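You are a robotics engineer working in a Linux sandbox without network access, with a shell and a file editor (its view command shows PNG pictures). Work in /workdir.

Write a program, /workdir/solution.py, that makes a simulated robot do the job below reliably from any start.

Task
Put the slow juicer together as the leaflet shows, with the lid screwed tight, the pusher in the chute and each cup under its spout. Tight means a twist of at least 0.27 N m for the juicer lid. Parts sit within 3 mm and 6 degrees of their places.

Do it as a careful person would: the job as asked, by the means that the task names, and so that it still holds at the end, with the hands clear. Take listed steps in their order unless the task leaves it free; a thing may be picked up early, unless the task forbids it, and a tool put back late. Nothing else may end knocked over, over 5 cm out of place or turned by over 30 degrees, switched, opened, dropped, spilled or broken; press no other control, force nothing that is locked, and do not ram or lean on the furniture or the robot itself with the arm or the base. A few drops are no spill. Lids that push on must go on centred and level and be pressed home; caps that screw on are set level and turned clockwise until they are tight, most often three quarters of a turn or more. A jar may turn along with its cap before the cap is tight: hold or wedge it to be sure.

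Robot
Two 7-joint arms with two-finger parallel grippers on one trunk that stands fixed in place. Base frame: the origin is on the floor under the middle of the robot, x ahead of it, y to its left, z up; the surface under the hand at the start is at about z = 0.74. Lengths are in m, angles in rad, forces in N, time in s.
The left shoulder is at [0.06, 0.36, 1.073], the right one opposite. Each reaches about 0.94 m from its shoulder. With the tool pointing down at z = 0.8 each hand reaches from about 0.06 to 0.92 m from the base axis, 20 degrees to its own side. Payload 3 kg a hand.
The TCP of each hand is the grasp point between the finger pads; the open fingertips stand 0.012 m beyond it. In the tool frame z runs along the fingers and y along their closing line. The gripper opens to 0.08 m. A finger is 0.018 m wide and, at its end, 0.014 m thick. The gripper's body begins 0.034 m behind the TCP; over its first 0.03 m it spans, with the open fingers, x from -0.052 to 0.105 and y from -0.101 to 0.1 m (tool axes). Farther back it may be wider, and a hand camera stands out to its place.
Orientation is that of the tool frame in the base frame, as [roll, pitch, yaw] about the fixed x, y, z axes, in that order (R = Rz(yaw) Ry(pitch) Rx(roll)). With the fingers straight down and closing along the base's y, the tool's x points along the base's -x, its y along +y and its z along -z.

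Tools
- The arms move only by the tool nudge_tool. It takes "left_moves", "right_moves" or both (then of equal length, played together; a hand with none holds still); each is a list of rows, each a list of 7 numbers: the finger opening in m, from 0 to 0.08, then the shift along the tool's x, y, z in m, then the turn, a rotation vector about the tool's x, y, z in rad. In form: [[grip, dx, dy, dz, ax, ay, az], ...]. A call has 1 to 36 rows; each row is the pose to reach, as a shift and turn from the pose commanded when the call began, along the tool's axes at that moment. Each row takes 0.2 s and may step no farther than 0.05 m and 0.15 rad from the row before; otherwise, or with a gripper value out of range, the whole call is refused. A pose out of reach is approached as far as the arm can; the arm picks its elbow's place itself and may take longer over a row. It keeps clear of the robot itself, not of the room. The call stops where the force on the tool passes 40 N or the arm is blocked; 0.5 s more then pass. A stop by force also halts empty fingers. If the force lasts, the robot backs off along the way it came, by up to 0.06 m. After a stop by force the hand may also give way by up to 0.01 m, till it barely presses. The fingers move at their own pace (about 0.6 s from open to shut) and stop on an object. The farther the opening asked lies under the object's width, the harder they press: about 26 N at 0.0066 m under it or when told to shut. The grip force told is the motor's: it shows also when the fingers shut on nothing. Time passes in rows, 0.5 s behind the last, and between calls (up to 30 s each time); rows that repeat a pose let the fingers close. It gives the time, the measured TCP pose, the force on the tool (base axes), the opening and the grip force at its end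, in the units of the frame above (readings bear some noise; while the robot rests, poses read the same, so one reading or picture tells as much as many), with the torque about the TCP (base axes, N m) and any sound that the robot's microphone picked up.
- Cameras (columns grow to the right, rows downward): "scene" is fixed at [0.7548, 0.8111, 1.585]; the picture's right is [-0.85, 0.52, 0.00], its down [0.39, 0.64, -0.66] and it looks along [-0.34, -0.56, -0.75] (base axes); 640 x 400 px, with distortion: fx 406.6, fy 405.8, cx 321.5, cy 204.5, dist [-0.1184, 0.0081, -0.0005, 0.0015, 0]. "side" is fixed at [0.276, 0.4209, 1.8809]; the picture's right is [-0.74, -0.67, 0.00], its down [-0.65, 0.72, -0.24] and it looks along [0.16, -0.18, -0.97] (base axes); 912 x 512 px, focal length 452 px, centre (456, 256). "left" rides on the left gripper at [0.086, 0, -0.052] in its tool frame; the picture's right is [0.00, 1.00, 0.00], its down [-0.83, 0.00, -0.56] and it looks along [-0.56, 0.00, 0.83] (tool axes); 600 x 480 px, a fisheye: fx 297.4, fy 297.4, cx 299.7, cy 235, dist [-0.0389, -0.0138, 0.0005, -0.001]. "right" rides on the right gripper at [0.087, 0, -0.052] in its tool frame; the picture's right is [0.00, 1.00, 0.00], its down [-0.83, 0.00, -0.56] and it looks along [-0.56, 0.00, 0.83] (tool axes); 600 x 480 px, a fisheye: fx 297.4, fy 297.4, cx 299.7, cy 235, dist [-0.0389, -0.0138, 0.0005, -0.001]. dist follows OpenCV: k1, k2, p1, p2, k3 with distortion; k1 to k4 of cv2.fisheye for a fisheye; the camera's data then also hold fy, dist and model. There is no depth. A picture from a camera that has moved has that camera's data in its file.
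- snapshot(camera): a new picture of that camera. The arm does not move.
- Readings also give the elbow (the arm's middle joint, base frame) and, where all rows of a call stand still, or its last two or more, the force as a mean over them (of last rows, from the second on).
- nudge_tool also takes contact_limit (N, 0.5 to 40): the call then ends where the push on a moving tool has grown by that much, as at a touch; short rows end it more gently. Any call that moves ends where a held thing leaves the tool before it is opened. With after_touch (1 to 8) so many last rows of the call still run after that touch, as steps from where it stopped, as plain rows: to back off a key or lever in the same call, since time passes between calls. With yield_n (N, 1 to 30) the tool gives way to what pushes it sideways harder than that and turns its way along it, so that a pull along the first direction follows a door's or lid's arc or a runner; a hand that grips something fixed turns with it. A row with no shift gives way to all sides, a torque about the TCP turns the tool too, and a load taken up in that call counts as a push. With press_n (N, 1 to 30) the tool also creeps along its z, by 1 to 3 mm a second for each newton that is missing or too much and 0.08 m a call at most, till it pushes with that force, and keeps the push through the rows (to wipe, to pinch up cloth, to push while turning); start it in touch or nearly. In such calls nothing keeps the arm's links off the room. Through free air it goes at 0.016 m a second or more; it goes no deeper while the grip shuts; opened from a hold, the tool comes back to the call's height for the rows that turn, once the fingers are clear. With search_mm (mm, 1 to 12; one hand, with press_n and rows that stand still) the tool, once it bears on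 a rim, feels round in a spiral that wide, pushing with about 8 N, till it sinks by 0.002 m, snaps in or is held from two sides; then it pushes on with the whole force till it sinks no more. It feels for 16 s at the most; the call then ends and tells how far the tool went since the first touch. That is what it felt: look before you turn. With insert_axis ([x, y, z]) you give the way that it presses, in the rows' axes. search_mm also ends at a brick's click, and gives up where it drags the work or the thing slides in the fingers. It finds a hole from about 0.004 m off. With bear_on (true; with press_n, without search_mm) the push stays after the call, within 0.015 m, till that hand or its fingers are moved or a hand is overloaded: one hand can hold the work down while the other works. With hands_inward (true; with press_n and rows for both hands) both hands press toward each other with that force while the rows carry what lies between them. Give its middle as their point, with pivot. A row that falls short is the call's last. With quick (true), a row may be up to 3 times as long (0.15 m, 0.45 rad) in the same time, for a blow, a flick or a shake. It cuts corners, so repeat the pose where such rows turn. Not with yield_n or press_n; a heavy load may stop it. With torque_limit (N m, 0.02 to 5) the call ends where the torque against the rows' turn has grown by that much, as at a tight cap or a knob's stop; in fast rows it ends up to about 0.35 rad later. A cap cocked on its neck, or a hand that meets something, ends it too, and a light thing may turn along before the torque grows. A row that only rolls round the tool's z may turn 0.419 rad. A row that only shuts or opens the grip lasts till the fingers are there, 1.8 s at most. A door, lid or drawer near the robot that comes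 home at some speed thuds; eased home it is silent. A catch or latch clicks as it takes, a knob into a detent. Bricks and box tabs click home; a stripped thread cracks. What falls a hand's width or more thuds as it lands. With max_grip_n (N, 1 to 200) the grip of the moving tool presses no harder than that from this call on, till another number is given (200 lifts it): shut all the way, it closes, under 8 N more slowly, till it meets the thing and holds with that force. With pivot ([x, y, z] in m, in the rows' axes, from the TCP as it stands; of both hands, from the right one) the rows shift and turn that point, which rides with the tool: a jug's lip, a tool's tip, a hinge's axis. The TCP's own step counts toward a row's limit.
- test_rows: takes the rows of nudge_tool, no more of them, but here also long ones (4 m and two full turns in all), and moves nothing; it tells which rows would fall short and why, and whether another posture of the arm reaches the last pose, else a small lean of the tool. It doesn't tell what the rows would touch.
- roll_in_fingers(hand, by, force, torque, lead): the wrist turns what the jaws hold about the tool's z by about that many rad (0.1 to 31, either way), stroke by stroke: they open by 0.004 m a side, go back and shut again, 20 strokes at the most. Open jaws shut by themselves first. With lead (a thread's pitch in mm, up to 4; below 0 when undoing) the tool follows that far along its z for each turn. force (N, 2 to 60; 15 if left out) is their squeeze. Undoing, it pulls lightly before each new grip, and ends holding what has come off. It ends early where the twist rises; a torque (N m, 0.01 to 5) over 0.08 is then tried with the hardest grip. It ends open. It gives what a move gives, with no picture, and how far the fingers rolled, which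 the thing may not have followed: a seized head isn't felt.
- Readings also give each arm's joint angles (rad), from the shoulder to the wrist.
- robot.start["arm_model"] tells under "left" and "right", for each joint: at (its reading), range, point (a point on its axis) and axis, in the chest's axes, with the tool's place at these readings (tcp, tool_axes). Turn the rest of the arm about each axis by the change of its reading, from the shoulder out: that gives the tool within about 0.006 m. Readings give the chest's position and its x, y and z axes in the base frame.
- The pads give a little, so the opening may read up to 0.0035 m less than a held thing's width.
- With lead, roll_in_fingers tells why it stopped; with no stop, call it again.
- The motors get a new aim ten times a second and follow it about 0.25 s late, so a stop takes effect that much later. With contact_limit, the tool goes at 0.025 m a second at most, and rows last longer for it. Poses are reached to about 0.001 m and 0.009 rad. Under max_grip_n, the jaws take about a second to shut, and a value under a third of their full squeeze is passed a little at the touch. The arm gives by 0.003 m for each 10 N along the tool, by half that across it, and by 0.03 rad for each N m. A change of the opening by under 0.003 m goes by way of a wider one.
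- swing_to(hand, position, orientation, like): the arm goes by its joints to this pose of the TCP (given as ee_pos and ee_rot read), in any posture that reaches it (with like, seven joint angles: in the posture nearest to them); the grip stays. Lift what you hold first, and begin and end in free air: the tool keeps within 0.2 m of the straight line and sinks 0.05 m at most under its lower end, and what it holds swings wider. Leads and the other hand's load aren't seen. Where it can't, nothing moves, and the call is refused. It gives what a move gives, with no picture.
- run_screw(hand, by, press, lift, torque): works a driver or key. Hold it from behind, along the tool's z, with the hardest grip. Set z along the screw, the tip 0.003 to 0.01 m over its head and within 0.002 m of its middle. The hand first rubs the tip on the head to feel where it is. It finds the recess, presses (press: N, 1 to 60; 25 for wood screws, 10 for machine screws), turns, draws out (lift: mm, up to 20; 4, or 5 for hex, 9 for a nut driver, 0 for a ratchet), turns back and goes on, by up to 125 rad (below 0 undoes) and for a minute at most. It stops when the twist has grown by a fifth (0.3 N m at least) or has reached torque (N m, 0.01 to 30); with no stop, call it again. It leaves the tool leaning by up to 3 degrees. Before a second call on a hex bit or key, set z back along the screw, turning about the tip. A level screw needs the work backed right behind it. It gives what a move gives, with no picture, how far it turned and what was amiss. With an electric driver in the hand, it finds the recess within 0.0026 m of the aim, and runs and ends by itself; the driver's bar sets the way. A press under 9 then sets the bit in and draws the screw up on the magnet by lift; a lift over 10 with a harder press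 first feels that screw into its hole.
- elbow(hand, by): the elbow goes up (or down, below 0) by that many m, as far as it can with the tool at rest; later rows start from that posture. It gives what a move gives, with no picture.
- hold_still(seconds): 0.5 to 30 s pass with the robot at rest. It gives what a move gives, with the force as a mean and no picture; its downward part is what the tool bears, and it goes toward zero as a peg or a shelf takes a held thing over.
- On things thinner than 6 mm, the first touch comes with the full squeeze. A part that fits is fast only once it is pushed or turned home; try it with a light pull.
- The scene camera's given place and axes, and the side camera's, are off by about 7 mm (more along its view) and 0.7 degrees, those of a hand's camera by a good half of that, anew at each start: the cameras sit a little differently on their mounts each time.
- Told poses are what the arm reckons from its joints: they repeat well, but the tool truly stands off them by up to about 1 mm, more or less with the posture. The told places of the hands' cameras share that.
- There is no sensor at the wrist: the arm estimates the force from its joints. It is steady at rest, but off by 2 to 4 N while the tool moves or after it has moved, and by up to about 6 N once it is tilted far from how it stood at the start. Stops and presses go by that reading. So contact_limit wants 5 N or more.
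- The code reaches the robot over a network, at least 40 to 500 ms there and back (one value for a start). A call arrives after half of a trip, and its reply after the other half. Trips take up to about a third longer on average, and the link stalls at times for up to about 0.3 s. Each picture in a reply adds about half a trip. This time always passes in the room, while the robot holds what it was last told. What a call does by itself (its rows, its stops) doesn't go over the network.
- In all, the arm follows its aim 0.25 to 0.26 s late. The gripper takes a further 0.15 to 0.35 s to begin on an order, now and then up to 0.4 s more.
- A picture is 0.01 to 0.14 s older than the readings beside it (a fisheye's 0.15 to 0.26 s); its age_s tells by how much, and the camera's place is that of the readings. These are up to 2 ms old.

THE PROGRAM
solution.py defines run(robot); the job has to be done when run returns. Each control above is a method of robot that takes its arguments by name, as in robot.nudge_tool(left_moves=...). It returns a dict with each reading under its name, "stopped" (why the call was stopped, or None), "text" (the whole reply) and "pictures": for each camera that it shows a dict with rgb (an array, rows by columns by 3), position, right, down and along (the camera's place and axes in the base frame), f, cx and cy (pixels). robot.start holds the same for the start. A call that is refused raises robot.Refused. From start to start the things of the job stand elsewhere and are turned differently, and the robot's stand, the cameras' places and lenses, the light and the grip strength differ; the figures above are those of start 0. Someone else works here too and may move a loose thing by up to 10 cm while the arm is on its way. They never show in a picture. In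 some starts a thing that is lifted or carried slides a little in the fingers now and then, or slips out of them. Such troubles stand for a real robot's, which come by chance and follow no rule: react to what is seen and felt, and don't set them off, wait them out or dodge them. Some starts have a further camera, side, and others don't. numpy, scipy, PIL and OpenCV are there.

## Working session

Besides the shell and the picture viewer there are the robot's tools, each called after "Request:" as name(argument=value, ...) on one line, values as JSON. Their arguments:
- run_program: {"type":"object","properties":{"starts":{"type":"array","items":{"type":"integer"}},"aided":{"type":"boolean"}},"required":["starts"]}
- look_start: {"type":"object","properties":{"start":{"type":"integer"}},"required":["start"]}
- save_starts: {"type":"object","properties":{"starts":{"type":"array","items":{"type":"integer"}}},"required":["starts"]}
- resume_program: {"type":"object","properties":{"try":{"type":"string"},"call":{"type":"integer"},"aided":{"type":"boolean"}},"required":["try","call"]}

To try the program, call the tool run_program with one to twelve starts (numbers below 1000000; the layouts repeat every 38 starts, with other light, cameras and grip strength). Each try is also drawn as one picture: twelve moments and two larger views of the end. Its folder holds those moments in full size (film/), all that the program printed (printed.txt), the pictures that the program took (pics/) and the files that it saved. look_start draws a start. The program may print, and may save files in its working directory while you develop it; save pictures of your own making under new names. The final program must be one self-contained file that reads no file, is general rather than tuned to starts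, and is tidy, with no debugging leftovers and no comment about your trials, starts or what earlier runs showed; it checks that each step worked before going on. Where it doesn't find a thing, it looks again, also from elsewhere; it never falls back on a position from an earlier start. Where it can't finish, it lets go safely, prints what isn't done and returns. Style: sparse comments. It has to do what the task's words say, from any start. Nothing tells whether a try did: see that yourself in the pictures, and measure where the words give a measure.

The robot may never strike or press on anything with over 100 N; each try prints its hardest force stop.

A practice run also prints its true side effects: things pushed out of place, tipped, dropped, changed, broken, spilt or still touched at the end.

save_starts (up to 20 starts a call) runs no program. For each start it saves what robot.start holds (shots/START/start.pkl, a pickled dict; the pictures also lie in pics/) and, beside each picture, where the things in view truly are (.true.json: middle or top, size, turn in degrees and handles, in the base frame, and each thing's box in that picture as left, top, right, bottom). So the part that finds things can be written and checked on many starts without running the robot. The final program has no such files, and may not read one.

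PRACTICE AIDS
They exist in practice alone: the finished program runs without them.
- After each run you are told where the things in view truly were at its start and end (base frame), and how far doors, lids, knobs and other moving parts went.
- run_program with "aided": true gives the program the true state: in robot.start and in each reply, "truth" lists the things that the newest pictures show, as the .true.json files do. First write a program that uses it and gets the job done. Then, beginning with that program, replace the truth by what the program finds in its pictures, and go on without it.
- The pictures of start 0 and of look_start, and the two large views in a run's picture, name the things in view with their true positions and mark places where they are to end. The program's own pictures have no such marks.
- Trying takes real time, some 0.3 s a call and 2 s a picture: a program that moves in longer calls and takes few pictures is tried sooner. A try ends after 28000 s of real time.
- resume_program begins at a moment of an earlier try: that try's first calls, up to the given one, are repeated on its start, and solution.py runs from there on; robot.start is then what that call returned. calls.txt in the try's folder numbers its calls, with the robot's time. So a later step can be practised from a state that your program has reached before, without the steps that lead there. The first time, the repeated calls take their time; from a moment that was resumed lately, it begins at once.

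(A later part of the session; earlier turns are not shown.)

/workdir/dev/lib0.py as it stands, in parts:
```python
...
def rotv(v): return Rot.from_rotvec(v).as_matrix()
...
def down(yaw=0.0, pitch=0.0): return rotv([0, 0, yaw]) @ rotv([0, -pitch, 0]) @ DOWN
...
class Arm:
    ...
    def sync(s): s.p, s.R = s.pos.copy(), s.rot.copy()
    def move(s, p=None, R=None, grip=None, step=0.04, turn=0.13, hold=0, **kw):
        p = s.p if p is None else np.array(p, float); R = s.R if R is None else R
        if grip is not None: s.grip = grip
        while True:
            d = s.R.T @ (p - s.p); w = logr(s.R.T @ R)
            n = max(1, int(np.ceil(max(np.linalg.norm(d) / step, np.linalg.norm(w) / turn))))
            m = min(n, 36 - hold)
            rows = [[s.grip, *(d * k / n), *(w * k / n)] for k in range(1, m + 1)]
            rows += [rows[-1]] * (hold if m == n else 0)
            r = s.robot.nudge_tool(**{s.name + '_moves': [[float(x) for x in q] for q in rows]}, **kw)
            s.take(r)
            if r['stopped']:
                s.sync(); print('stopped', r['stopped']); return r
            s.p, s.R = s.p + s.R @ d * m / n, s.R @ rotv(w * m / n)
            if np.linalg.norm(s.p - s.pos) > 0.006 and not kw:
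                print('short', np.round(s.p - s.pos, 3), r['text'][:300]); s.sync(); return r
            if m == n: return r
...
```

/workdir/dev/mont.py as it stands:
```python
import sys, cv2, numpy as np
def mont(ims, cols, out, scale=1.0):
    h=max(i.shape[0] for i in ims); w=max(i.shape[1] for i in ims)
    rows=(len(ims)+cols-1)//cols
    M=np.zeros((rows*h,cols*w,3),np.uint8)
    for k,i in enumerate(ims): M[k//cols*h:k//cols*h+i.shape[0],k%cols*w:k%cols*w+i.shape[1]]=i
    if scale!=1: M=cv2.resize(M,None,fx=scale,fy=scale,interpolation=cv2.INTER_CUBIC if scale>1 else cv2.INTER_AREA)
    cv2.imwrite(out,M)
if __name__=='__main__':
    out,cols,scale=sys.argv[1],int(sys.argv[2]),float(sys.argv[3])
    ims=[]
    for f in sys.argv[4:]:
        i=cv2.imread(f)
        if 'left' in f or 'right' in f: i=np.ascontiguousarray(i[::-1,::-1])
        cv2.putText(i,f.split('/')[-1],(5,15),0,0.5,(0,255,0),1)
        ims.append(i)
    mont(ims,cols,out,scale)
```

```bash
cd /workdir; grep -v '^ *| *\(taken\)\?$' runs/005_start12/log.txt | cut -c1-260
```

```text
pulp cup at [-137.6  -51.3   74.6] F [ 2.9  0.  -0.1] T [ 0.08  0.04 -0.04] w 0.08 0.1 None
shut [-137.6  -51.3   74.6] F [0.5 1.5 0.7] T [-0.03 -0.19 -0.06] w 0.055 40.1 None
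lifted [-137.2  -51.8  234.2] F [ 1.5  0.8 -0.7] T [ 0.    0.13 -0.11] w 0.055 40.0 None
   truth pulp cup [-136.  -52.  199.] 134.0 0 [160. 238.]
over [ 2.000e-01 -9.380e+01  2.188e+02] F [0.  2.2 0.1] T [ 0.   -0.01 -0.06] w 0.055 40.1 None
   truth pulp cup [  1. -94. 183.] 178.0 1 [144. 223.]
down [  0.4 -94.1  82.7] F [ 2.3  1.  -0.2] T [-0.12  0.15 -0.25] w 0.055 39.9 stopped in row 36 (right hand): the force on the tool changed by as much as was asked; the commanded pose now lies on the row's line, as far along as the tool got
      | stopped in row 36 (right hand): the force on the tool changed by as much as was asked; the commanded pose now lies on the row's line, as far along as the tool got
   truth pulp cup [  1. -94.  47.] 178.0 1 [ 8. 87.]
   truth pulp cup [  1. -94.  47.] 178.0 0 [ 8. 86.]
juice cup at [-192.2 -453.7   73.5] F [1.1 0.2 1.6] T [ 0.09  0.16 -0.05] w 0.08 0.0 None
shut [-192.2 -453.7   73.5] F [0.8 1.1 0.3] T [-0.14  0.18 -0.03] w 0.0552 39.9 None
lifted [-192.1 -453.5  233.5] F [ 2.2  0.5 -1.2] T [ 0.1   0.12 -0.27] w 0.0552 39.8 None
   truth juice cup [-193. -454.  199.] 81.0 0 [160. 238.]
over [ -0.6  93.  219.5] F [0.4 1.4 0.5] T [-0.12 -0.01 -0.24] w 0.0552 39.8 None
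   truth juice cup [ -1.  93. 185.] -1.0 0 [146. 224.]
down [-1.  93.6 81.7] F [0.6 1.8 1.7] T [-0.12 -0.04 -0.14] w 0.0552 39.4 stopped in row 36 (right hand): the force on the tool changed by as much as was asked; the commanded pose now lies on the row's line, as far along as the tool got
      | stopped in row 36 (right hand): the force on the tool changed by as much as was asked; the commanded pose now lies on the row's line, as far along as the tool got
   truth juice cup [-1. 94. 47.] -1.0 0 [ 8. 86.]
   truth juice cup [-1. 94. 47.] -1.0 0 [ 8. 86.]
juicer bowl at [106.3 230.2  58. ] F [-0.7  1.4  1.2] T [-0.17 -0.23  0.01] w 0.0302 0.0 None
shut [106.3 230.2  58.3] F [-0.7  0.6  1.6] T [-0.05 -0.25  0.01] w 0.0032 40.5 None
lifted [106.3 230.2 206.8] F [ 0.8 -0.1  0.5] T [-0.01 -0.07  0.1 ] w 0.0032 40.1 None
   truth juicer bowl [ 77. 268. 186.] 74.0 0 [159. 212.]
over [-40.   28.4 192.4] F [-0.3 -0.2 -1.3] T [ 0.09 -0.08  0.03] w 0.0032 39.6 None
   truth juicer bowl [ -1.   0. 171.] -90.0 0 [145. 198.]
down [-39.6  27.8 152. ] F [-1.4  0.8  5. ] T [-0.13 -0.16  0.  ] w 0.0032 40.1 None
   truth juicer bowl [  0.   0. 131.] -90.0 0 [105. 158.]
   truth juicer bowl [  0.   0. 131.] -90.0 0 [105. 157.]
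shaft seal at [  46.2 -565.5   15.6] F [1.6 0.6 1.8] T [ 0.13 -0.03 -0.18] w 0.0449 0.1 None
shut [  46.2 -565.4   15.7] F [1.2 1.7 0.6] T [ 0.   -0.07 -0.2 ] w 0.0302 40.1 None
lifted [  46.3 -566.   195.1] F [ 1.6 -0.3  1.7] T [ 0.23  0.05 -0.09] w 0.0302 39.4 None
   truth shaft seal [  48. -566.  185.] 124.0 0 [180. 190.]
over [  0.3   0.  181.1] F [-0.1  1.   1.8] T [-0.08 -0.03 -0.09] w 0.0302 39.7 None
   truth shaft seal [  3.   0. 170.] 141.0 0 [165. 176.]
down [  0.9   0.2 145.5] F [1.  3.5 3.3] T [-0.19 -0.06  0.02] w 0.0296 39.7 stopped in row 12 (right hand): the force on the tool changed by as much as was asked; the commanded pose now lies on the row's line, as far along as the tool got
      | stopped in row 12 (right hand): the force on the tool changed by as much as was asked; the commanded pose now lies on the row's line, as far along as the tool got
   truth shaft seal [  3.   1. 135.] 128.0 35 [118. 152.]
   truth shaft seal [  3.   0. 135.] 128.0 34 [118. 152.]
wiper cage at [-102.3  339.1   74.6] F [0.3 0.5 0.7] T [-0.09 -0.2   0.01] w 0.03 0.0 None
shut [-102.2  339.2   75. ] F [0.9 0.  2.6] T [ 0.11 -0.17 -0.02] w 0.0029 39.7 None
lifted [-102.4  338.7  243.5] F [-0.4  0.5  0.1] T [-0.06 -0.13  0.05] w 0.0029 40.0 None
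   truth wiper cage [-103.  382.  211.] 10.0 1 [179. 242.]
over [-14.3 -42.8 228.2] F [-1.1 -0.1  0.7] T [-0.08 -0.19  0.09] w 0.0029 40.0 None
   truth wiper cage [ -1.  -1. 195.] -7.0 1 [163. 227.]
down [-14.3 -43.3 172.3] F [-1.   1.4  1.2] T [-0.19 -0.34 -0.19] w 0.0029 40.2 stopped in row 15 (left hand): the force on the tool changed by as much as was asked; the commanded pose now lies on the row's line, as far along as the tool got
      | stopped in row 15 (left hand): the force on the tool changed by as much as was asked; the commanded pose now lies on the row's line, as far along as the tool got
   truth wiper cage [ -1.  -2. 140.] -7.0 0 [109. 171.]
   truth wiper cage [  0.   1. 140.] -7.0 0 [109. 171.]
sieve basket at [-163.3  193.7   88.1] F [-0.3 -0.4  1.1] T [-0.05 -0.17  0.14] w 0.03 0.1 None
shut [-163.2  194.    88. ] F [-0.1  0.1  0.4] T [-0.13 -0.13  0.11] w 0.0032 40.7 None
lifted [-163.6  193.7  271.3] F [-0.1  0.5 -1.3] T [-0.18 -0.1   0.05] w 0.0032 39.9 None
   truth sieve basket [-163.  232.  232.] 96.0 0 [194. 270.]
over [-11.2 -36.8 255.7] F [ 0.1 -0.3  0.4] T [-0.02 -0.14 -0.03] w 0.0032 40.5 None
   truth sieve basket [  1.   0. 217.] 79.0 0 [179. 255.]
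down [-11.3 -37.7 185.8] F [-0.4  0.7  1.7] T [-0.17 -0.12  0.05] w 0.0032 40.7 stopped in row 19 (left hand): the force on the tool changed by as much as was asked; the commanded pose now lies on the row's line, as far along as the tool got
      | stopped in row 19 (left hand): the force on the tool changed by as much as was asked; the commanded pose now lies on the row's line, as far along as the tool got
   truth sieve basket [  1.  -1. 147.] 79.0 0 [109. 185.]
   truth sieve basket [  1.   0. 147.] 79.0 0 [109. 185.]
auger at [-152.  -212.8   90.9] F [ 0.3 -0.3  0.4] T [ 0.1  -0.03  0.07] w 0.0397 0.2 None
shut [-152.1 -212.9   91. ] F [0.6 1.  1.5] T [-0.06  0.03  0.04] w 0.017 39.6 None
lifted [-152.2 -213.6  290.1] F [ 1.   0.7 -1.2] T [ 0.08  0.1  -0.1 ] w 0.017 40.0 None
   truth auger [-151. -214.  252.] -13.0 0 [210. 294.]
over [ -2.7   0.5 275. ] F [ 0.2  1.2 -1.4] T [-0.01 -0.15 -0.27] w 0.017 40.0 None
   truth auger [ -2.   1. 237.] 4.0 0 [195. 279.]
down [ -1.3   0.5 214. ] F [ 3.3  2.1 -0.2] T [-0.06  0.1  -0.1 ] w 0.017 40.6 stopped in row 18 (right hand): the force on the tool changed by as much as was asked; the commanded pose now lies on the row's line, as far along as the tool got
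      | stopped in row 18 (right hand): the force on the tool changed by as much as was asked; the commanded pose now lies on the row's line, as far along as the tool got
   truth auger [  0.   0. 176.] 4.0 0 [134. 218.]
   truth auger [  0.   0. 176.] 4.0 1 [134. 219.]
juicer lid at [   2.4 -252.7  106.1] F [-0.1  0.1  0.3] T [-0.02  0.    0.13] w 0.08 0.1 None
shut [   2.4 -252.7  106.3] F [ 1.5  0.4 -0.7] T [-0.06  0.1   0.07] w 0.0449 39.7 None
lifted [   2.3 -253.   324.6] F [-0.4  1.9 -0.6] T [-0.22 -0.1   0.14] w 0.0449 40.1 None
   truth juicer lid [   4. -253.  282.] 150.0 0 [229. 336.]
over [-7.000e-01 -3.000e-01  3.107e+02] F [ 0.7  0.  -1.1] T [ 0.26 -0.11 -0.05] w 0.0449 39.9 None
   truth juicer lid [ -2.   0. 268.] -62.0 0 [215. 322.]
down [ -1.   -0.4 256.1] F [0.6 1.6 0.5] T [-0.06  0.02 -0.02] w 0.0449 39.2 stopped in row 16 (right hand): the force on the tool changed by as much as was asked; the commanded pose now lies on the row's line, as far along as the tool got
      | stopped in row 16 (right hand): the force on the tool changed by as much as was asked; the commanded pose now lies on the row's line, as far along as the tool got
   truth juicer lid [ -2.   0. 214.] -62.0 0 [161. 267.]
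```

```bash
cd /workdir; F=($(ls runs/005_start12/pics/*.png | grep -v /000_)); echo ${#F[@]}; python3 dev/mont.py v/a.png 4 0.8 ${F[1]} ${F[5]} ${F[9]} ${F[11]} ${F[13]} ${F[15]} ${F[17]} ${F[19]} ${F[21]} ${F[25]} ${F[27]} ${F[29]}; grep -n "" runs/005_start12/calls.txt | sed -n '52,70p' | cut -d: -f2 | tr '\n' ';'
```

```text
31
52 88.3 s nudge_tool;53 88.3 s snapshot;54 89.5 s nudge_tool;55 90.3 s nudge_tool;56 94.3 s nudge_tool;57 96.3 s nudge_tool;58 98.2 s nudge_tool;59 99.6 s nudge_tool;60 101.2 s nudge_tool;61 102.3 s nudge_tool;62 103.7 s nudge_tool;63 103.8 s snapshot;64 107.4 s nudge_tool;65 108.3 s nudge_tool;66 108.5 s snapshot;67 111.6 s nudge_tool;68 111.7 s snapshot;69 113.3 s nudge_tool;70 114.9 s nudge_tool;
```

View /workdir/v/a.png

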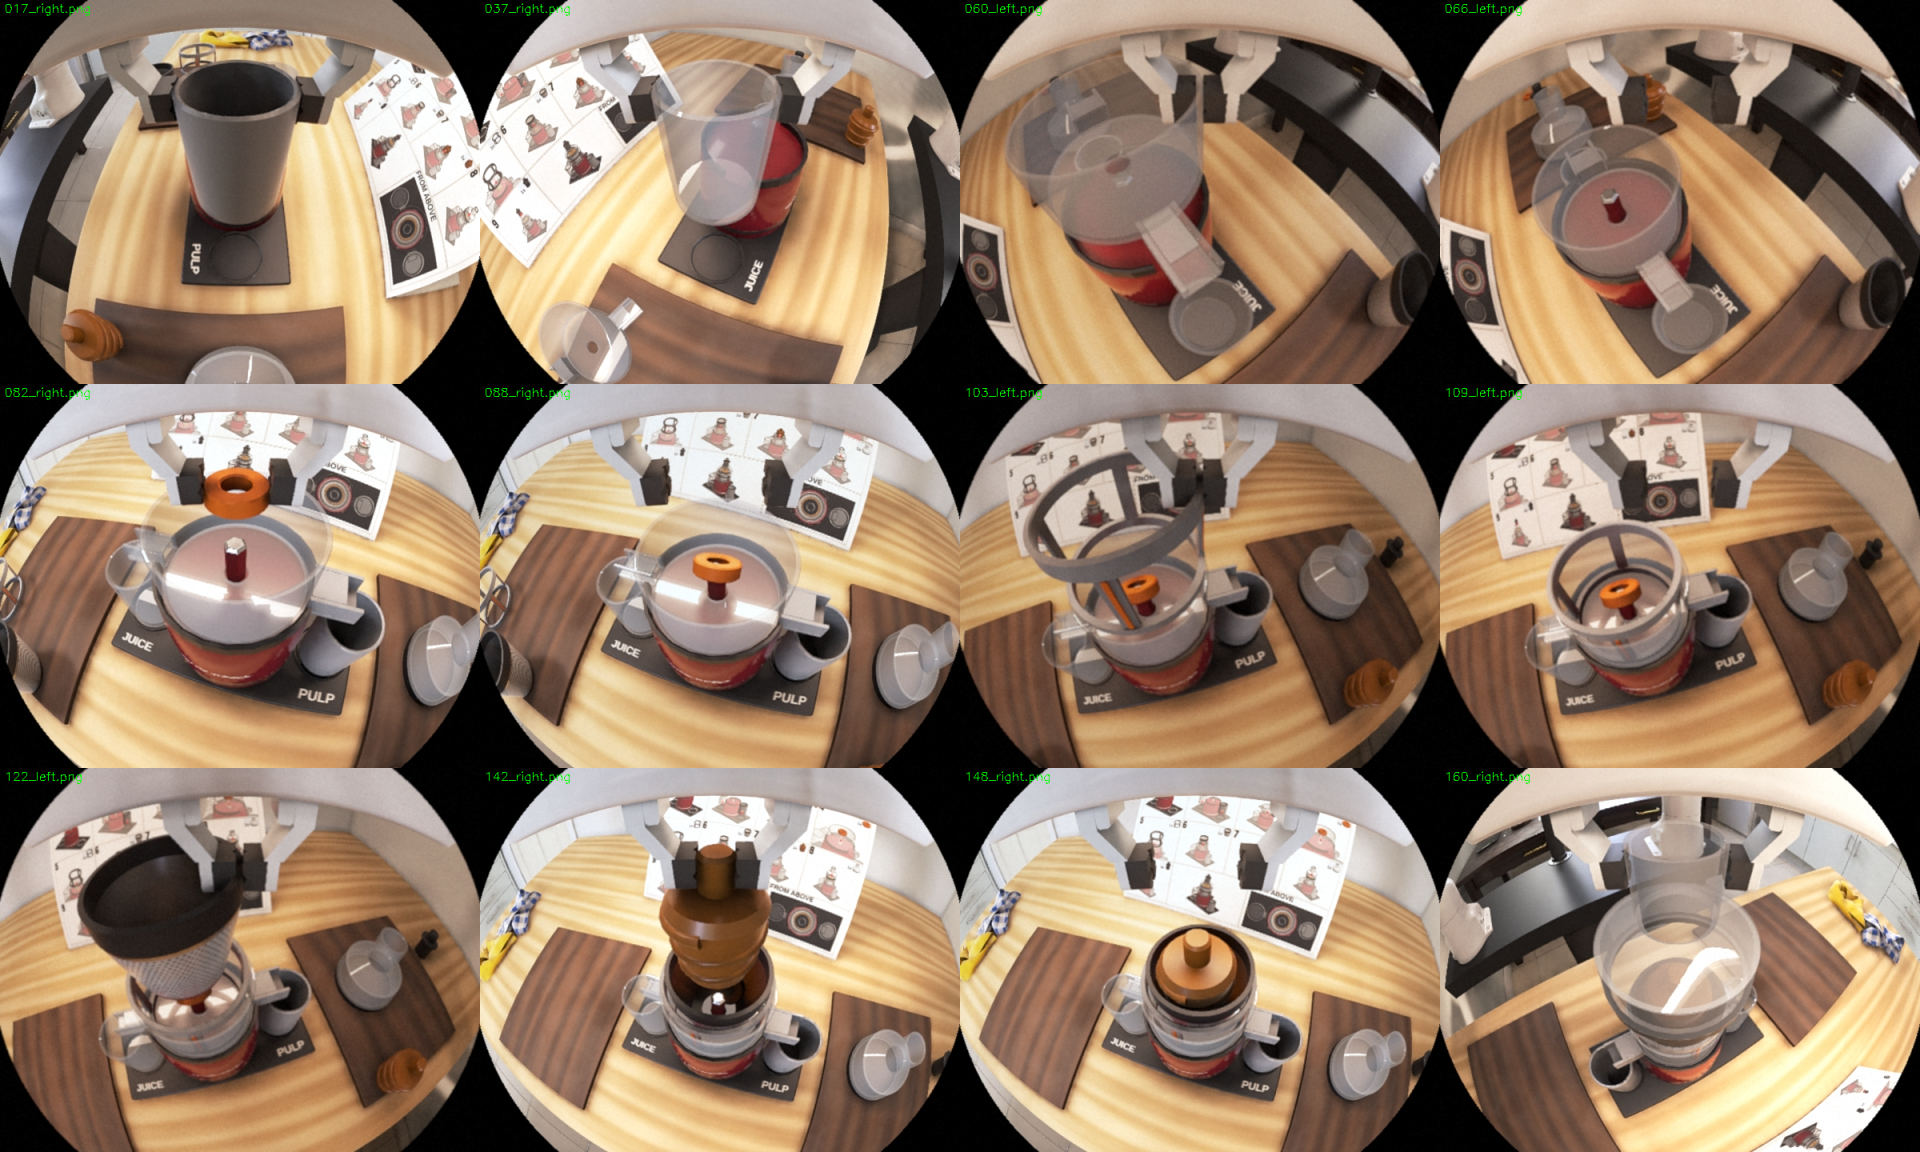

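```bash
cd /workdir; cat > dev/e5h.py <<'EOF'
LOG = open('log.txt', 'w')
def setup(robot, bb):
    global L, R, b, rob
    rob = robot; L, R = Arm(robot, 'left'), Arm(robot, 'right'); b = np.array(bb)
def log(A, s):
    x = ' '.join(l for l in A.r['text'].split('\n') if not l.startswith(('left', 'right', 'chest', 'clock')))
    print(s, np.round((A.pos - b) * 1000, 1).tolist(), 'yaw %.3f' % np.arctan2(-A.rot[1, 0], -A.rot[0, 0]), 'F', A.force, 'T', A.torque, 'w', A.width, x[:200], file=LOG, flush=True)
def truth(A, name):
    r = rob.snapshot(camera=A.name)
    for t in r['truth']:
        if t['name'] == name:
            print('   truth', name, np.round((np.array(t['centre']) - b) * 1000), t['yaw'], t['tilt'], np.round((np.array(t['foot_top_z']) - 0.74) * 1000), file=LOG, flush=True)
            return t
def park(A): A.move([A.p[0], A.p[1], 1.05]); A.move([0.45, b[1] + (0.35 if A is L else -0.35), 1.05], down())
def fetch(A, name, c, zg, off, opening, y0, y1, dest, zh):
    c = np.array(c)
    p = c + [0, 0, zg] + down(y0)[:, 1] * off
    A.move([p[0], p[1], 1.0], down(y0), grip=opening)
    A.move(p + [0, 0, 0.03]); A.move(p, step=0.01)
    A.move(grip=0.0, hold=2)
    A.move([p[0], p[1], zh + zg + 0.76])
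    q = b + dest + [0, 0, zg] + down(y1)[:, 1] * off
    A.move([q[0], q[1], zh + zg + 0.76], down(y1))
    A.move([q[0], q[1], max(zh + zg + 0.745, q[2] + 0.01)], hold=1); t = truth(A, name)
    q[:2] = A.p[:2] + b[:2] - t['centre'][:2]
    A.move([q[0], q[1], A.p[2]])
    return q
def letgo(A, name, opening):
    A.move(grip=opening, hold=2); A.move(A.p + [0, 0, 0.06], step=0.015); truth(A, name)
    A.move([A.p[0], A.p[1], 1.05])
EOF
cat > dev/e5.py <<'EOF'
def run(robot):
    setup(robot, [0.565, 0.05, 0.74]); R.grip = 0.0
    log(R, 'start')
    R.move(R.p + [-0.0027, 0, -0.025]); log(R, 'a'); truth(R, 'shaft seal')
    for k in range(13):
        R.move(R.p - [0, 0, 0.003], hold=1); log(R, 'dn')
        if R.force[2] > 25: break
    truth(R, 'shaft seal')
    letgo(R, 'shaft seal', 0.04)
    park(R)
    q = fetch(L, 'wiper cage', [0.464, 0.434, 0.751], 0.064, -0.044, 0.03, 0.0, -0.3, [0, 0, 0.109], 0.16)
    L.move(q - [0, 0, 0.003], step=0.004, contact_limit=8); log(L, 'down'); letgo(L, 'wiper cage', 0.02)
    q = fetch(L, 'sieve basket', [0.401, 0.282, 0.751], 0.076, -0.039, 0.03, 0.0, -0.3, [0, 0, 0.109], 0.175)
    L.move(q - [0, 0, 0.003], step=0.004, contact_limit=8); log(L, 'down'); letgo(L, 'sieve basket', 0.02)
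    park(L)
    q = fetch(R, 'auger', [0.414, -0.163, 0.751], 0.080, 0, 0.04, 0.0, 0.3, [0, 0, 0.112], 0.19)
    R.move(q + [0, 0, 0.035]); truth(R, 'auger'); truth(R, 'shaft seal')
    R.move(q - [0, 0, 0.003], step=0.004, contact_limit=8); log(R, 'down'); truth(R, 'auger')
    for k in range(8):
        R.move(R=rotv([0, 0, 0.15]) @ R.R, turn=0.04, press_n=6); R.sync(); log(R, 'turn')
    truth(R, 'auger')
EOF
cat dev/lib0.py dev/e5h.py dev/e5.py > solution.py
```

```text
(no output)
```

Request:
resume_program(try="005_start12", call=66, aided=true)

```text
start 12: the program ran to its end; ended at 201 s after 75 calls; force stops 0; side effects: juicer auger is still touched; picture: runs/006_start12/film.png
truly, at the start (base frame, m): juice cup middle [0.372, -0.403, 0.779], turned 82.0 degrees; pulp cup middle [0.428, -0.001, 0.779], turned 134.0 degrees; juicer bowl middle [0.642, 0.319, 0.777], turned 74.0 degrees; shaft seal middle [0.613, -0.516, 0.745], turned 124.0 degrees; wiper cage middle [0.464, 0.434, 0.782], turned 8.0 degrees; sieve basket middle [0.401, 0.282, 0.789], turned 98.0 degrees; auger middle [0.414, -0.163, 0.793], turned -13.0 degrees; pusher middle [0.58, -0.403, 0.774], turned 72.0 degrees; juicer lid middle [0.569, -0.203, 0.804], turned 150.0 degrees; juicer lid board middle [0.54, -0.242, 0.745], turned -90.0 degrees; juicer basket board middle [0.521, 0.332, 0.745], turned -87.0 degrees; bearing block middle [0.845, 0.327, 1.419], turned -90.0 degrees; slow juicer base middle [0.565, 0.05, 0.808], turned -90.0 degrees; bearing block middle [0.887, 0.327, 1.419], turned -90.0 degrees; bearing block middle [0.929, 0.327, 1.419], turned -90.0 degrees; mash pan middle [0.905, 0.423, 1.433], turned -90.0 degrees
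truly, at the end (base frame, m): juice cup middle [0.564, 0.144, 0.787], turned -1.0 degrees; pulp cup middle [0.566, -0.044, 0.787], turned 178.0 degrees; juicer bowl middle [0.565, 0.05, 0.871], turned -90.0 degrees; shaft seal middle [0.565, 0.05, 0.854], turned 141.0 degrees; wiper cage middle [0.565, 0.05, 0.88], turned -9.0 degrees; sieve basket middle [0.565, 0.05, 0.887], turned 80.0 degrees; auger middle [0.565, 0.05, 0.902], turned 39.0 degrees; pusher middle [0.58, -0.403, 0.774], turned 72.0 degrees; juicer lid middle [0.569, -0.203, 0.804], turned 150.0 degrees; slow juicer base middle [0.565, 0.05, 0.808], turned -90.0 degrees; juicer basket board middle [0.521, 0.332, 0.745], turned -87.0 degrees; slow juicer leaflet middle [0.88, 0.084, 0.873], turned -96.0 degrees; juicer lid board middle [0.54, -0.242, 0.745], turned -90.0 degrees; cocktail napkin middle [0.505, 0.698, 0.755], its own corners [[0.482, 0.72, 0.744], [0.471, 0.82, 0.741], [0.494, 0.636, 0.773], [0.587, 0.652, 0.74]], 32% lying open
short [-0.    -0.001 -0.007] clock: 122.2
left_ee_pos: [0.4493, 0.3995, 1.0498]
left_ee_rot: [3.142, 0.0, 3.14]
left_ft_force: [-0.9, 1.0, 2.3]
left_ft_torque: [-0.16, -0.16, 0.09]
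left_gripper_width: 0.03
left_finger_force: 0.1
left_joint angles: [-0.445, -0.48, 0.33, 2.588, 0.176, 1.018, -0.244]
left_elbow: [0.0021, 0.303, 1.
short [0.001 0.001 0.007] clock: 126.0
left_ee_pos: [0.4495, 0.3996, 1.0496]
left_ee_rot: [3.142, 0.0, -3.142]
left_ft_force: [-1.1, 1.4, 0.6]
left_ft_torque: [-0.17, -0.27, 0.04]
left_gripper_width: 0.03
left_finger_force: 0.0
left_joint angles: [-0.445, -0.48, 0.33, 2.588, 0.176, 1.018, -0.244]
left_elbow: [0.0021, 0.303, 
stopped stopped in row 15 (left hand): the force on the tool changed by as much as was asked; the commanded pose now lies on the row's line, as far along as the tool got
stopped stopped in row 19 (left hand): the force on the tool changed by as much as was asked; the commanded pose now lies on the row's line, as far along as the tool got
stopped stopped in row 6 (right hand): the force on the tool changed by as much as was asked; the commanded pose now lies on the row's line, as far along as the tool got
```

```bash
cd /workdir; cat runs/006*/log.txt | cut -c1-260
```

```text
start [0.3, -0.2, 181.2] yaw 0.294 F [1.1 0.3 2.1] T [-0.01  0.1  -0.04] w 0.0302 taken
a [-1.9, 0.2, 156.6] yaw 0.294 F [1.5 0.  0. ] T [ 0.16 -0.12 -0.06] w 0.0302 
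   truth shaft seal [  0.   1. 146.] 141.0 0 [141. 151.]
dn [-2.2, 0.0, 152.3] yaw 0.294 F [ 0.4 -0.6  1.1] T [ 0.15 -0.19 -0.05] w 0.0302 
dn [-2.3, 0.2, 150.1] yaw 0.294 F [0.3 1.6 2.6] T [-0.07 -0.2  -0.05] w 0.0302 
dn [-2.1, -0.1, 146.7] yaw 0.294 F [ 1.  -0.6 -0.2] T [ 0.15 -0.07 -0.08] w 0.0302 
dn [-2.1, 0.2, 143.7] yaw 0.294 F [-0.4  1.2 -0.3] T [ 0.06 -0.17 -0.1 ] w 0.0302 
dn [-2.2, 0.3, 141.2] yaw 0.294 F [ 1.2  2.  -0.2] T [-0.08 -0.09 -0.01] w 0.0302 
dn [-2.0, 0.1, 138.3] yaw 0.294 F [-0.2  0.3  0.1] T [ 0.08 -0.19 -0.07] w 0.0302 
dn [-2.4, 0.1, 134.7] yaw 0.294 F [2.2 3.8 0.5] T [-0.28  0.08 -0.13] w 0.0302 
dn [-2.5, -0.3, 131.6] yaw 0.294 F [0.6 1.8 1.1] T [-0.03 -0.13 -0.02] w 0.0302 
dn [-2.5, -0.1, 128.9] yaw 0.294 F [1.3 1.8 0.7] T [-0.1  -0.15 -0.07] w 0.0302 
dn [-2.2, -0.1, 125.3] yaw 0.294 F [1.1 0.1 2.2] T [ 0.1  -0.12 -0.15] w 0.0302 
dn [-2.3, 0.0, 124.5] yaw 0.294 F [-1.2  1.1  2.6] T [-0.1  -0.26 -0.14] w 0.0302 
dn [-2.0, 0.2, 124.5] yaw 0.294 F [-0.5  1.2  8.8] T [-0.2  -0.22 -0.08] w 0.0302 
dn [-2.0, 0.3, 124.5] yaw 0.294 F [-1.6 -0.1 15.2] T [-0.28 -0.14 -0.04] w 0.0302 
   truth shaft seal [  0.   1. 114.] 141.0 0 [109. 119.]
   truth shaft seal [  0.   1. 114.] 141.0 0 [109. 119.]
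   truth wiper cage [  1.   0. 196.] -9.0 0 [165. 228.]
down [-12.9, -42.2, 172.8] yaw -0.297 F [-0.3  0.3  0.7] T [-0.13 -0.25  0.06] w 0.0036 stopped in row 15 (left hand): the force on the tool changed by as much as was asked; the commanded pose now lies on the row's line, as far along as the tool got
   truth wiper cage [  0.   0. 140.] -9.0 0 [109. 171.]
   truth sieve basket [  1.   0. 217.] 79.0 0 [179. 255.]
down [-12.5, -36.8, 185.7] yaw -0.304 F [-0.1 -0.2  2.2] T [ 0.03 -0.23  0.12] w 0.0032 stopped in row 19 (left hand): the force on the tool changed by as much as was asked; the commanded pose now lies on the row's line, as far along as the tool got
   truth sieve basket [  0.   0. 147.] 80.0 0 [109. 185.]
   truth auger [  0.   0. 236.] 4.0 0 [194. 278.]
   truth auger [  0.   1. 188.] 4.0 0 [146. 230.]
   truth shaft seal [  0.   0. 114.] 141.0 0 [109. 119.]
down [1.0, 1.0, 213.9] yaw 0.303 F [ 0.5 -0.7  0.5] T [ 0.15 -0.18  0.12] w 0.017 stopped in row 6 (right hand): the force on the tool changed by as much as was asked; the commanded pose now lies on the row's line, as far along as the tool got
   truth auger [  0.   0. 176.] 3.0 0 [134. 218.]
turn [1.0, 1.1, 213.7] yaw 0.458 F [4.2 2.1 3.5] T [-0.05  0.26  0.05] w 0.017 
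turn [0.6, 1.5, 213.4] yaw 0.604 F [1.  1.1 4.8] T [-0.23  0.07  0.06] w 0.017 
turn [0.4, 1.2, 206.7] yaw 0.758 F [ 0.9  2.8 -1.5] T [-0.13  0.12 -0.01] w 0.017 
turn [0.6, 1.2, 200.3] yaw 0.902 F [-1.2  1.3  3.1] T [ 0.09 -0.16 -0.07] w 0.017 
turn [0.6, 1.5, 200.2] yaw 1.041 F [-0.9  4.4  5.5] T [ 0.04 -0.02 -0.34] w 0.017 
turn [0.4, 1.5, 200.0] yaw 1.200 F [1.2 1.4 4.6] T [ 0.25  0.05 -0.26] w 0.0174 
turn [0.1, 1.3, 199.8] yaw 1.351 F [ 1.3 -0.5  2.3] T [ 0.22 -0.09 -0.18] w 0.0172 
turn [0.0, 1.3, 199.3] yaw 1.496 F [0.3 2.8 4.4] T [ 0.03  0.08 -0.29] w 0.017 
   truth auger [  0.   0. 162.] 39.0 0 [120. 204.]
```

```bash
cd /workdir; sed -i "s/r\['text'\]\[:300\]/s.name/; s/print('stopped', r\['stopped'\]); //" dev/lib0.py; cat > dev/e6.py <<'EOF'
def run(robot):
    setup(robot, [0.565, 0.05, 0.74]); R.grip = 0.0
    letgo(R, 'auger', 0.04)
    q = fetch(R, 'juicer lid', [0.569, -0.203, 0.751], 0.096, 0, 0.08, 0.0, 3.0, [0, 0, 0.14], 0.21)
    R.move(q + [0, 0, 0.03]); truth(R, 'juicer lid')
    R.move(q - [0, 0, 0.01], step=0.004, contact_limit=8); log(R, 'down'); truth(R, 'juicer lid')
    for k in range(40):
        R.move(R=rotv([0, 0, -0.2]) @ R.R, turn=0.05, press_n=5, hold=2); R.sync(); log(R, 'turn')
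        if k % 6 == 5: truth(R, 'juicer lid')
        if R.torque[2] > 1.6: break
        if k == 20:
            R.move(grip=0.08, hold=2); R.move(R=rotv([0, 0, 2.0]) @ R.R); R.move(R=rotv([0, 0, 2.0]) @ R.R); R.move(grip=0, hold=2); log(R, 'regrip')
    truth(R, 'juicer lid'); truth(R, 'juicer bowl')
    letgo(R, 'juicer lid', 0.08)
EOF
cat dev/lib0.py dev/e5h.py dev/e6.py > solution.py; tail -2 runs/006_start12/calls.txt
```

```text
140 200.6 s nudge_tool
141 200.6 s snapshot
```

Request:
resume_program(try="006_start12", call=141, aided=true)

```text
start 12: the program ran to its end; ended at 322 s after 73 calls; force stops 0; side effects: none; picture: runs/007_start12/film.png
truly, at the start (base frame, m): juice cup middle [0.372, -0.403, 0.779], turned 82.0 degrees; pulp cup middle [0.428, -0.001, 0.779], turned 134.0 degrees; juicer bowl middle [0.642, 0.319, 0.777], turned 74.0 degrees; shaft seal middle [0.613, -0.516, 0.745], turned 124.0 degrees; wiper cage middle [0.464, 0.434, 0.782], turned 8.0 degrees; sieve basket middle [0.401, 0.282, 0.789], turned 98.0 degrees; auger middle [0.414, -0.163, 0.793], turned -13.0 degrees; pusher middle [0.58, -0.403, 0.774], turned 72.0 degrees; juicer lid middle [0.569, -0.203, 0.804], turned 150.0 degrees; juicer lid board middle [0.54, -0.242, 0.745], turned -90.0 degrees; juicer basket board middle [0.521, 0.332, 0.745], turned -87.0 degrees; bearing block middle [0.845, 0.327, 1.419], turned -90.0 degrees; slow juicer base middle [0.565, 0.05, 0.808], turned -90.0 degrees; bearing block middle [0.887, 0.327, 1.419], turned -90.0 degrees; bearing block middle [0.929, 0.327, 1.419], turned -90.0 degrees; mash pan middle [0.905, 0.423, 1.433], turned -90.0 degrees
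truly, at the end (base frame, m): juice cup middle [0.564, 0.144, 0.787], turned -2.0 degrees; pulp cup middle [0.566, -0.044, 0.787], turned 178.0 degrees; juicer bowl middle [0.565, 0.049, 0.871], turned -89.0 degrees; shaft seal middle [0.565, 0.05, 0.854], turned 138.0 degrees; wiper cage middle [0.565, 0.049, 0.88], turned -7.0 degrees; sieve basket middle [0.564, 0.05, 0.887], turned 83.0 degrees; auger middle [0.565, 0.05, 0.901], turned 30.0 degrees; pusher middle [0.58, -0.403, 0.774], turned 72.0 degrees; juicer lid middle [0.565, 0.049, 0.94], turned 52.0 degrees; slow juicer base middle [0.565, 0.05, 0.808], turned -90.0 degrees; juicer basket board middle [0.521, 0.332, 0.745], turned -87.0 degrees; slow juicer leaflet middle [0.88, 0.084, 0.873], turned -96.0 degrees; juicer lid board middle [0.54, -0.242, 0.745], turned -90.0 degrees; cocktail napkin middle [0.505, 0.698, 0.755], its own corners [[0.482, 0.72, 0.744], [0.471, 0.82, 0.741], [0.494, 0.636, 0.773], [0.587, 0.652, 0.74]], 32% lying open
```

```bash
cd /workdir; cat runs/007*/log.txt | cut -c1-200
```

```text
   truth auger [  0.   0. 161.] 36.0 0 [119. 203.]
   truth juicer lid [  3.   0. 266.] -38.0 0 [213. 320.]
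   truth juicer lid [  0.  -1. 221.] -38.0 0 [168. 275.]
down [-2.7, -0.2, 246.9] yaw 3.011 F [0.1 1.8 0.7] T [ 0.15 -0.03 -0.13] w 0.0449 stopped in row 6 (right hand): the force on the tool changed by as much as was asked; the commanded pose now lies on t
   truth juicer lid [  0.  -1. 204.] -38.0 0 [151. 258.]
turn [-2.7, 0.1, 246.7] yaw 2.809 F [0.3 4.7 4.9] T [ 0.08 -0.2   0.  ] w 0.0449 
turn [-2.8, 0.4, 246.6] yaw 2.608 F [0.4 4.7 4.7] T [ 0.08 -0.28 -0.13] w 0.0449 
turn [-2.6, 0.6, 246.5] yaw 2.409 F [2.3 6.3 4.3] T [-0.01 -0.17 -0.04] w 0.0449 
turn [-2.0, 1.1, 246.1] yaw 2.208 F [2.  2.4 2.2] T [ 0.3  -0.07  0.06] w 0.0449 
turn [-1.8, 1.0, 246.0] yaw 2.013 F [4.6 4.6 3.3] T [ 0.2   0.05 -0.1 ] w 0.0449 
turn [-1.9, 0.6, 246.1] yaw 1.812 F [3.3 5.7 4.3] T [ 0.25 -0.22  0.01] w 0.0449 
   truth juicer lid [ -1.  -1. 204.] -107.0 0 [150. 257.]
turn [-1.5, 0.8, 246.0] yaw 1.609 F [4.  6.9 4. ] T [-0.04 -0.03  0.16] w 0.0449 
turn [-1.4, 0.6, 245.9] yaw 1.407 F [3.4 7.3 5. ] T [-0.12 -0.1  -0.07] w 0.0449 
turn [-1.5, 0.1, 245.6] yaw 1.215 F [3.4 5.4 2.6] T [ 0.06 -0.28  0.01] w 0.0449 
turn [-1.2, 0.1, 245.4] yaw 1.013 F [2.5 4.3 3.4] T [ 0.05 -0.12  0.  ] w 0.0449 
turn [-1.1, -0.2, 245.3] yaw 0.814 F [5.2 3.  5. ] T [0.12 0.03 0.21] w 0.0449 
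turn [-1.1, 0.0, 245.1] yaw 0.611 F [2.9 3.6 3.3] T [ 0.13 -0.2   0.1 ] w 0.0449 
   truth juicer lid [ -2.  -1. 203.] -176.0 1 [149. 257.]
turn [-0.7, -0.2, 245.1] yaw 0.409 F [3.3 4.9 4.6] T [-0.02 -0.23  0.01] w 0.0449 
turn [-1.1, -0.3, 245.1] yaw 0.212 F [3.5 3.1 4.4] T [ 0.19 -0.17 -0.04] w 0.0449 
turn [-0.9, -0.3, 244.8] yaw 0.006 F [2.7 3.  4.1] T [ 0.2  -0.04  0.  ] w 0.0449 
turn [-1.0, -0.6, 244.7] yaw -0.194 F [4.4 4.1 3.8] T [ 0.28  0.   -0.06] w 0.0449 
turn [-1.1, -0.4, 244.4] yaw -0.390 F [5.3 2.4 3.7] T [0.19 0.13 0.03] w 0.0449 
turn [-0.8, -0.4, 244.1] yaw -0.591 F [2.7 2.7 5.6] T [0.22 0.   0.05] w 0.0449 
   truth juicer lid [ -2.   0. 202.] 115.0 1 [148. 256.]
turn [-0.9, -0.6, 243.9] yaw -0.793 F [4.1 3.  3.2] T [0.27 0.12 0.07] w 0.0449 
turn [-0.9, -1.1, 243.3] yaw -0.992 F [1.9 1.  5.9] T [ 0.3  -0.15 -0.02] w 0.0449 
turn [-1.3, -1.2, 243.1] yaw -1.191 F [4.8 1.6 3.8] T [0.21 0.03 0.08] w 0.0449 
regrip [-2.4, -0.4, 241.5] yaw 2.809 F [ 1.8  2.5 -0.5] T [-0.05 -0.09  0.  ] w 0.0441 
turn [-2.0, 0.1, 241.1] yaw 2.617 F [2.8 2.8 6.3] T [ 0.05 -0.12  0.19] w 0.0441 
turn [-2.9, 1.3, 241.0] yaw 2.420 F [1.6 5.4 6.2] T [ 0.39 -0.04  0.37] w 0.0437 
turn [-2.5, 1.7, 240.9] yaw 2.224 F [2.6 4.5 5. ] T [0.47 0.08 0.5 ] w 0.0435 
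   truth juicer lid [  0.  -1. 200.] 52.0 0 [147. 253.]
turn [-1.1, 0.1, 240.9] yaw 2.041 F [4.5 1.7 5.8] T [ 0.27 -0.18  0.89] w 0.0447 
turn [-1.0, 0.6, 240.9] yaw 1.821 F [5.8 3.8 6.2] T [ 0.25 -0.15  0.37] w 0.0447 
turn [-0.9, -1.4, 241.1] yaw 1.638 F [ 7.  -1.6  4.3] T [0.09 0.02 0.95] w 0.0437 
turn [-0.9, -1.2, 240.8] yaw 1.431 F [ 4.1 -1.5  4.6] T [-0.12 -0.06  0.81] w 0.0449 
turn [-0.9, -0.3, 240.7] yaw 1.212 F [4.8 1.1 4.8] T [0.09 0.   0.15] w 0.0441 
turn [-1.4, -1.8, 240.5] yaw 1.039 F [ 3.3 -2.4  5.7] T [ 0.15 -0.24  0.97] w 0.0443 
   truth juicer lid [  0.  -1. 200.] 50.0 0 [147. 253.]
turn [-0.8, -0.6, 240.8] yaw 0.831 F [ 4.1 -0.6  4.3] T [0.03 0.08 0.58] w 0.0449 
turn [-1.6, -1.2, 240.5] yaw 0.622 F [3.1 0.2 5.3] T [-0.22 -0.37  0.47] w 0.0435 
turn [-2.5, -1.3, 240.1] yaw 0.439 F [-0.7 -1.7  6.5] T [-0.2  -0.37  0.8 ] w 0.0447 
turn [-1.8, -0.9, 240.2] yaw 0.222 F [-0.4 -1.4  4.2] T [-0.07 -0.07  0.31] w 0.0445 
turn [-3.1, -0.5, 239.9] yaw 0.035 F [2.3 0.3 4.2] T [-0.25  0.11  0.76] w 0.0441 
turn [-3.9, -0.1, 239.8] yaw -0.168 F [-1.   0.3  4.5] T [-0.01 -0.03  0.74] w 0.0449 
   truth juicer lid [  0.  -1. 200.] 50.0 0 [147. 253.]
turn [-4.8, 1.1, 240.1] yaw -0.384 F [-3.2  3.6  4.2] T [-0.12  0.06  0.25] w 0.0437 
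turn [-4.7, 1.6, 240.2] yaw -0.559 F [-2.4  4.7  4.7] T [-0.05  0.14  0.79] w 0.0443 
turn [-4.8, 2.8, 242.0] yaw -0.779 F [-1.4  7.2  4.5] T [0.14 0.   0.21] w 0.0437 
turn [-3.5, 2.4, 244.9] yaw -1.000 F [0.1 6.  5.1] T [ 0.19 -0.23 -0.22] w 0.0418 
   truth juicer lid [  4.  -8. 204.] 51.0 6 [145. 264.]
   truth juicer bowl [  1.  -3. 136.] -91.0 6 [101. 171.]
   truth juicer lid [  0.  -1. 200.] 52.0 0 [147. 253.]
```

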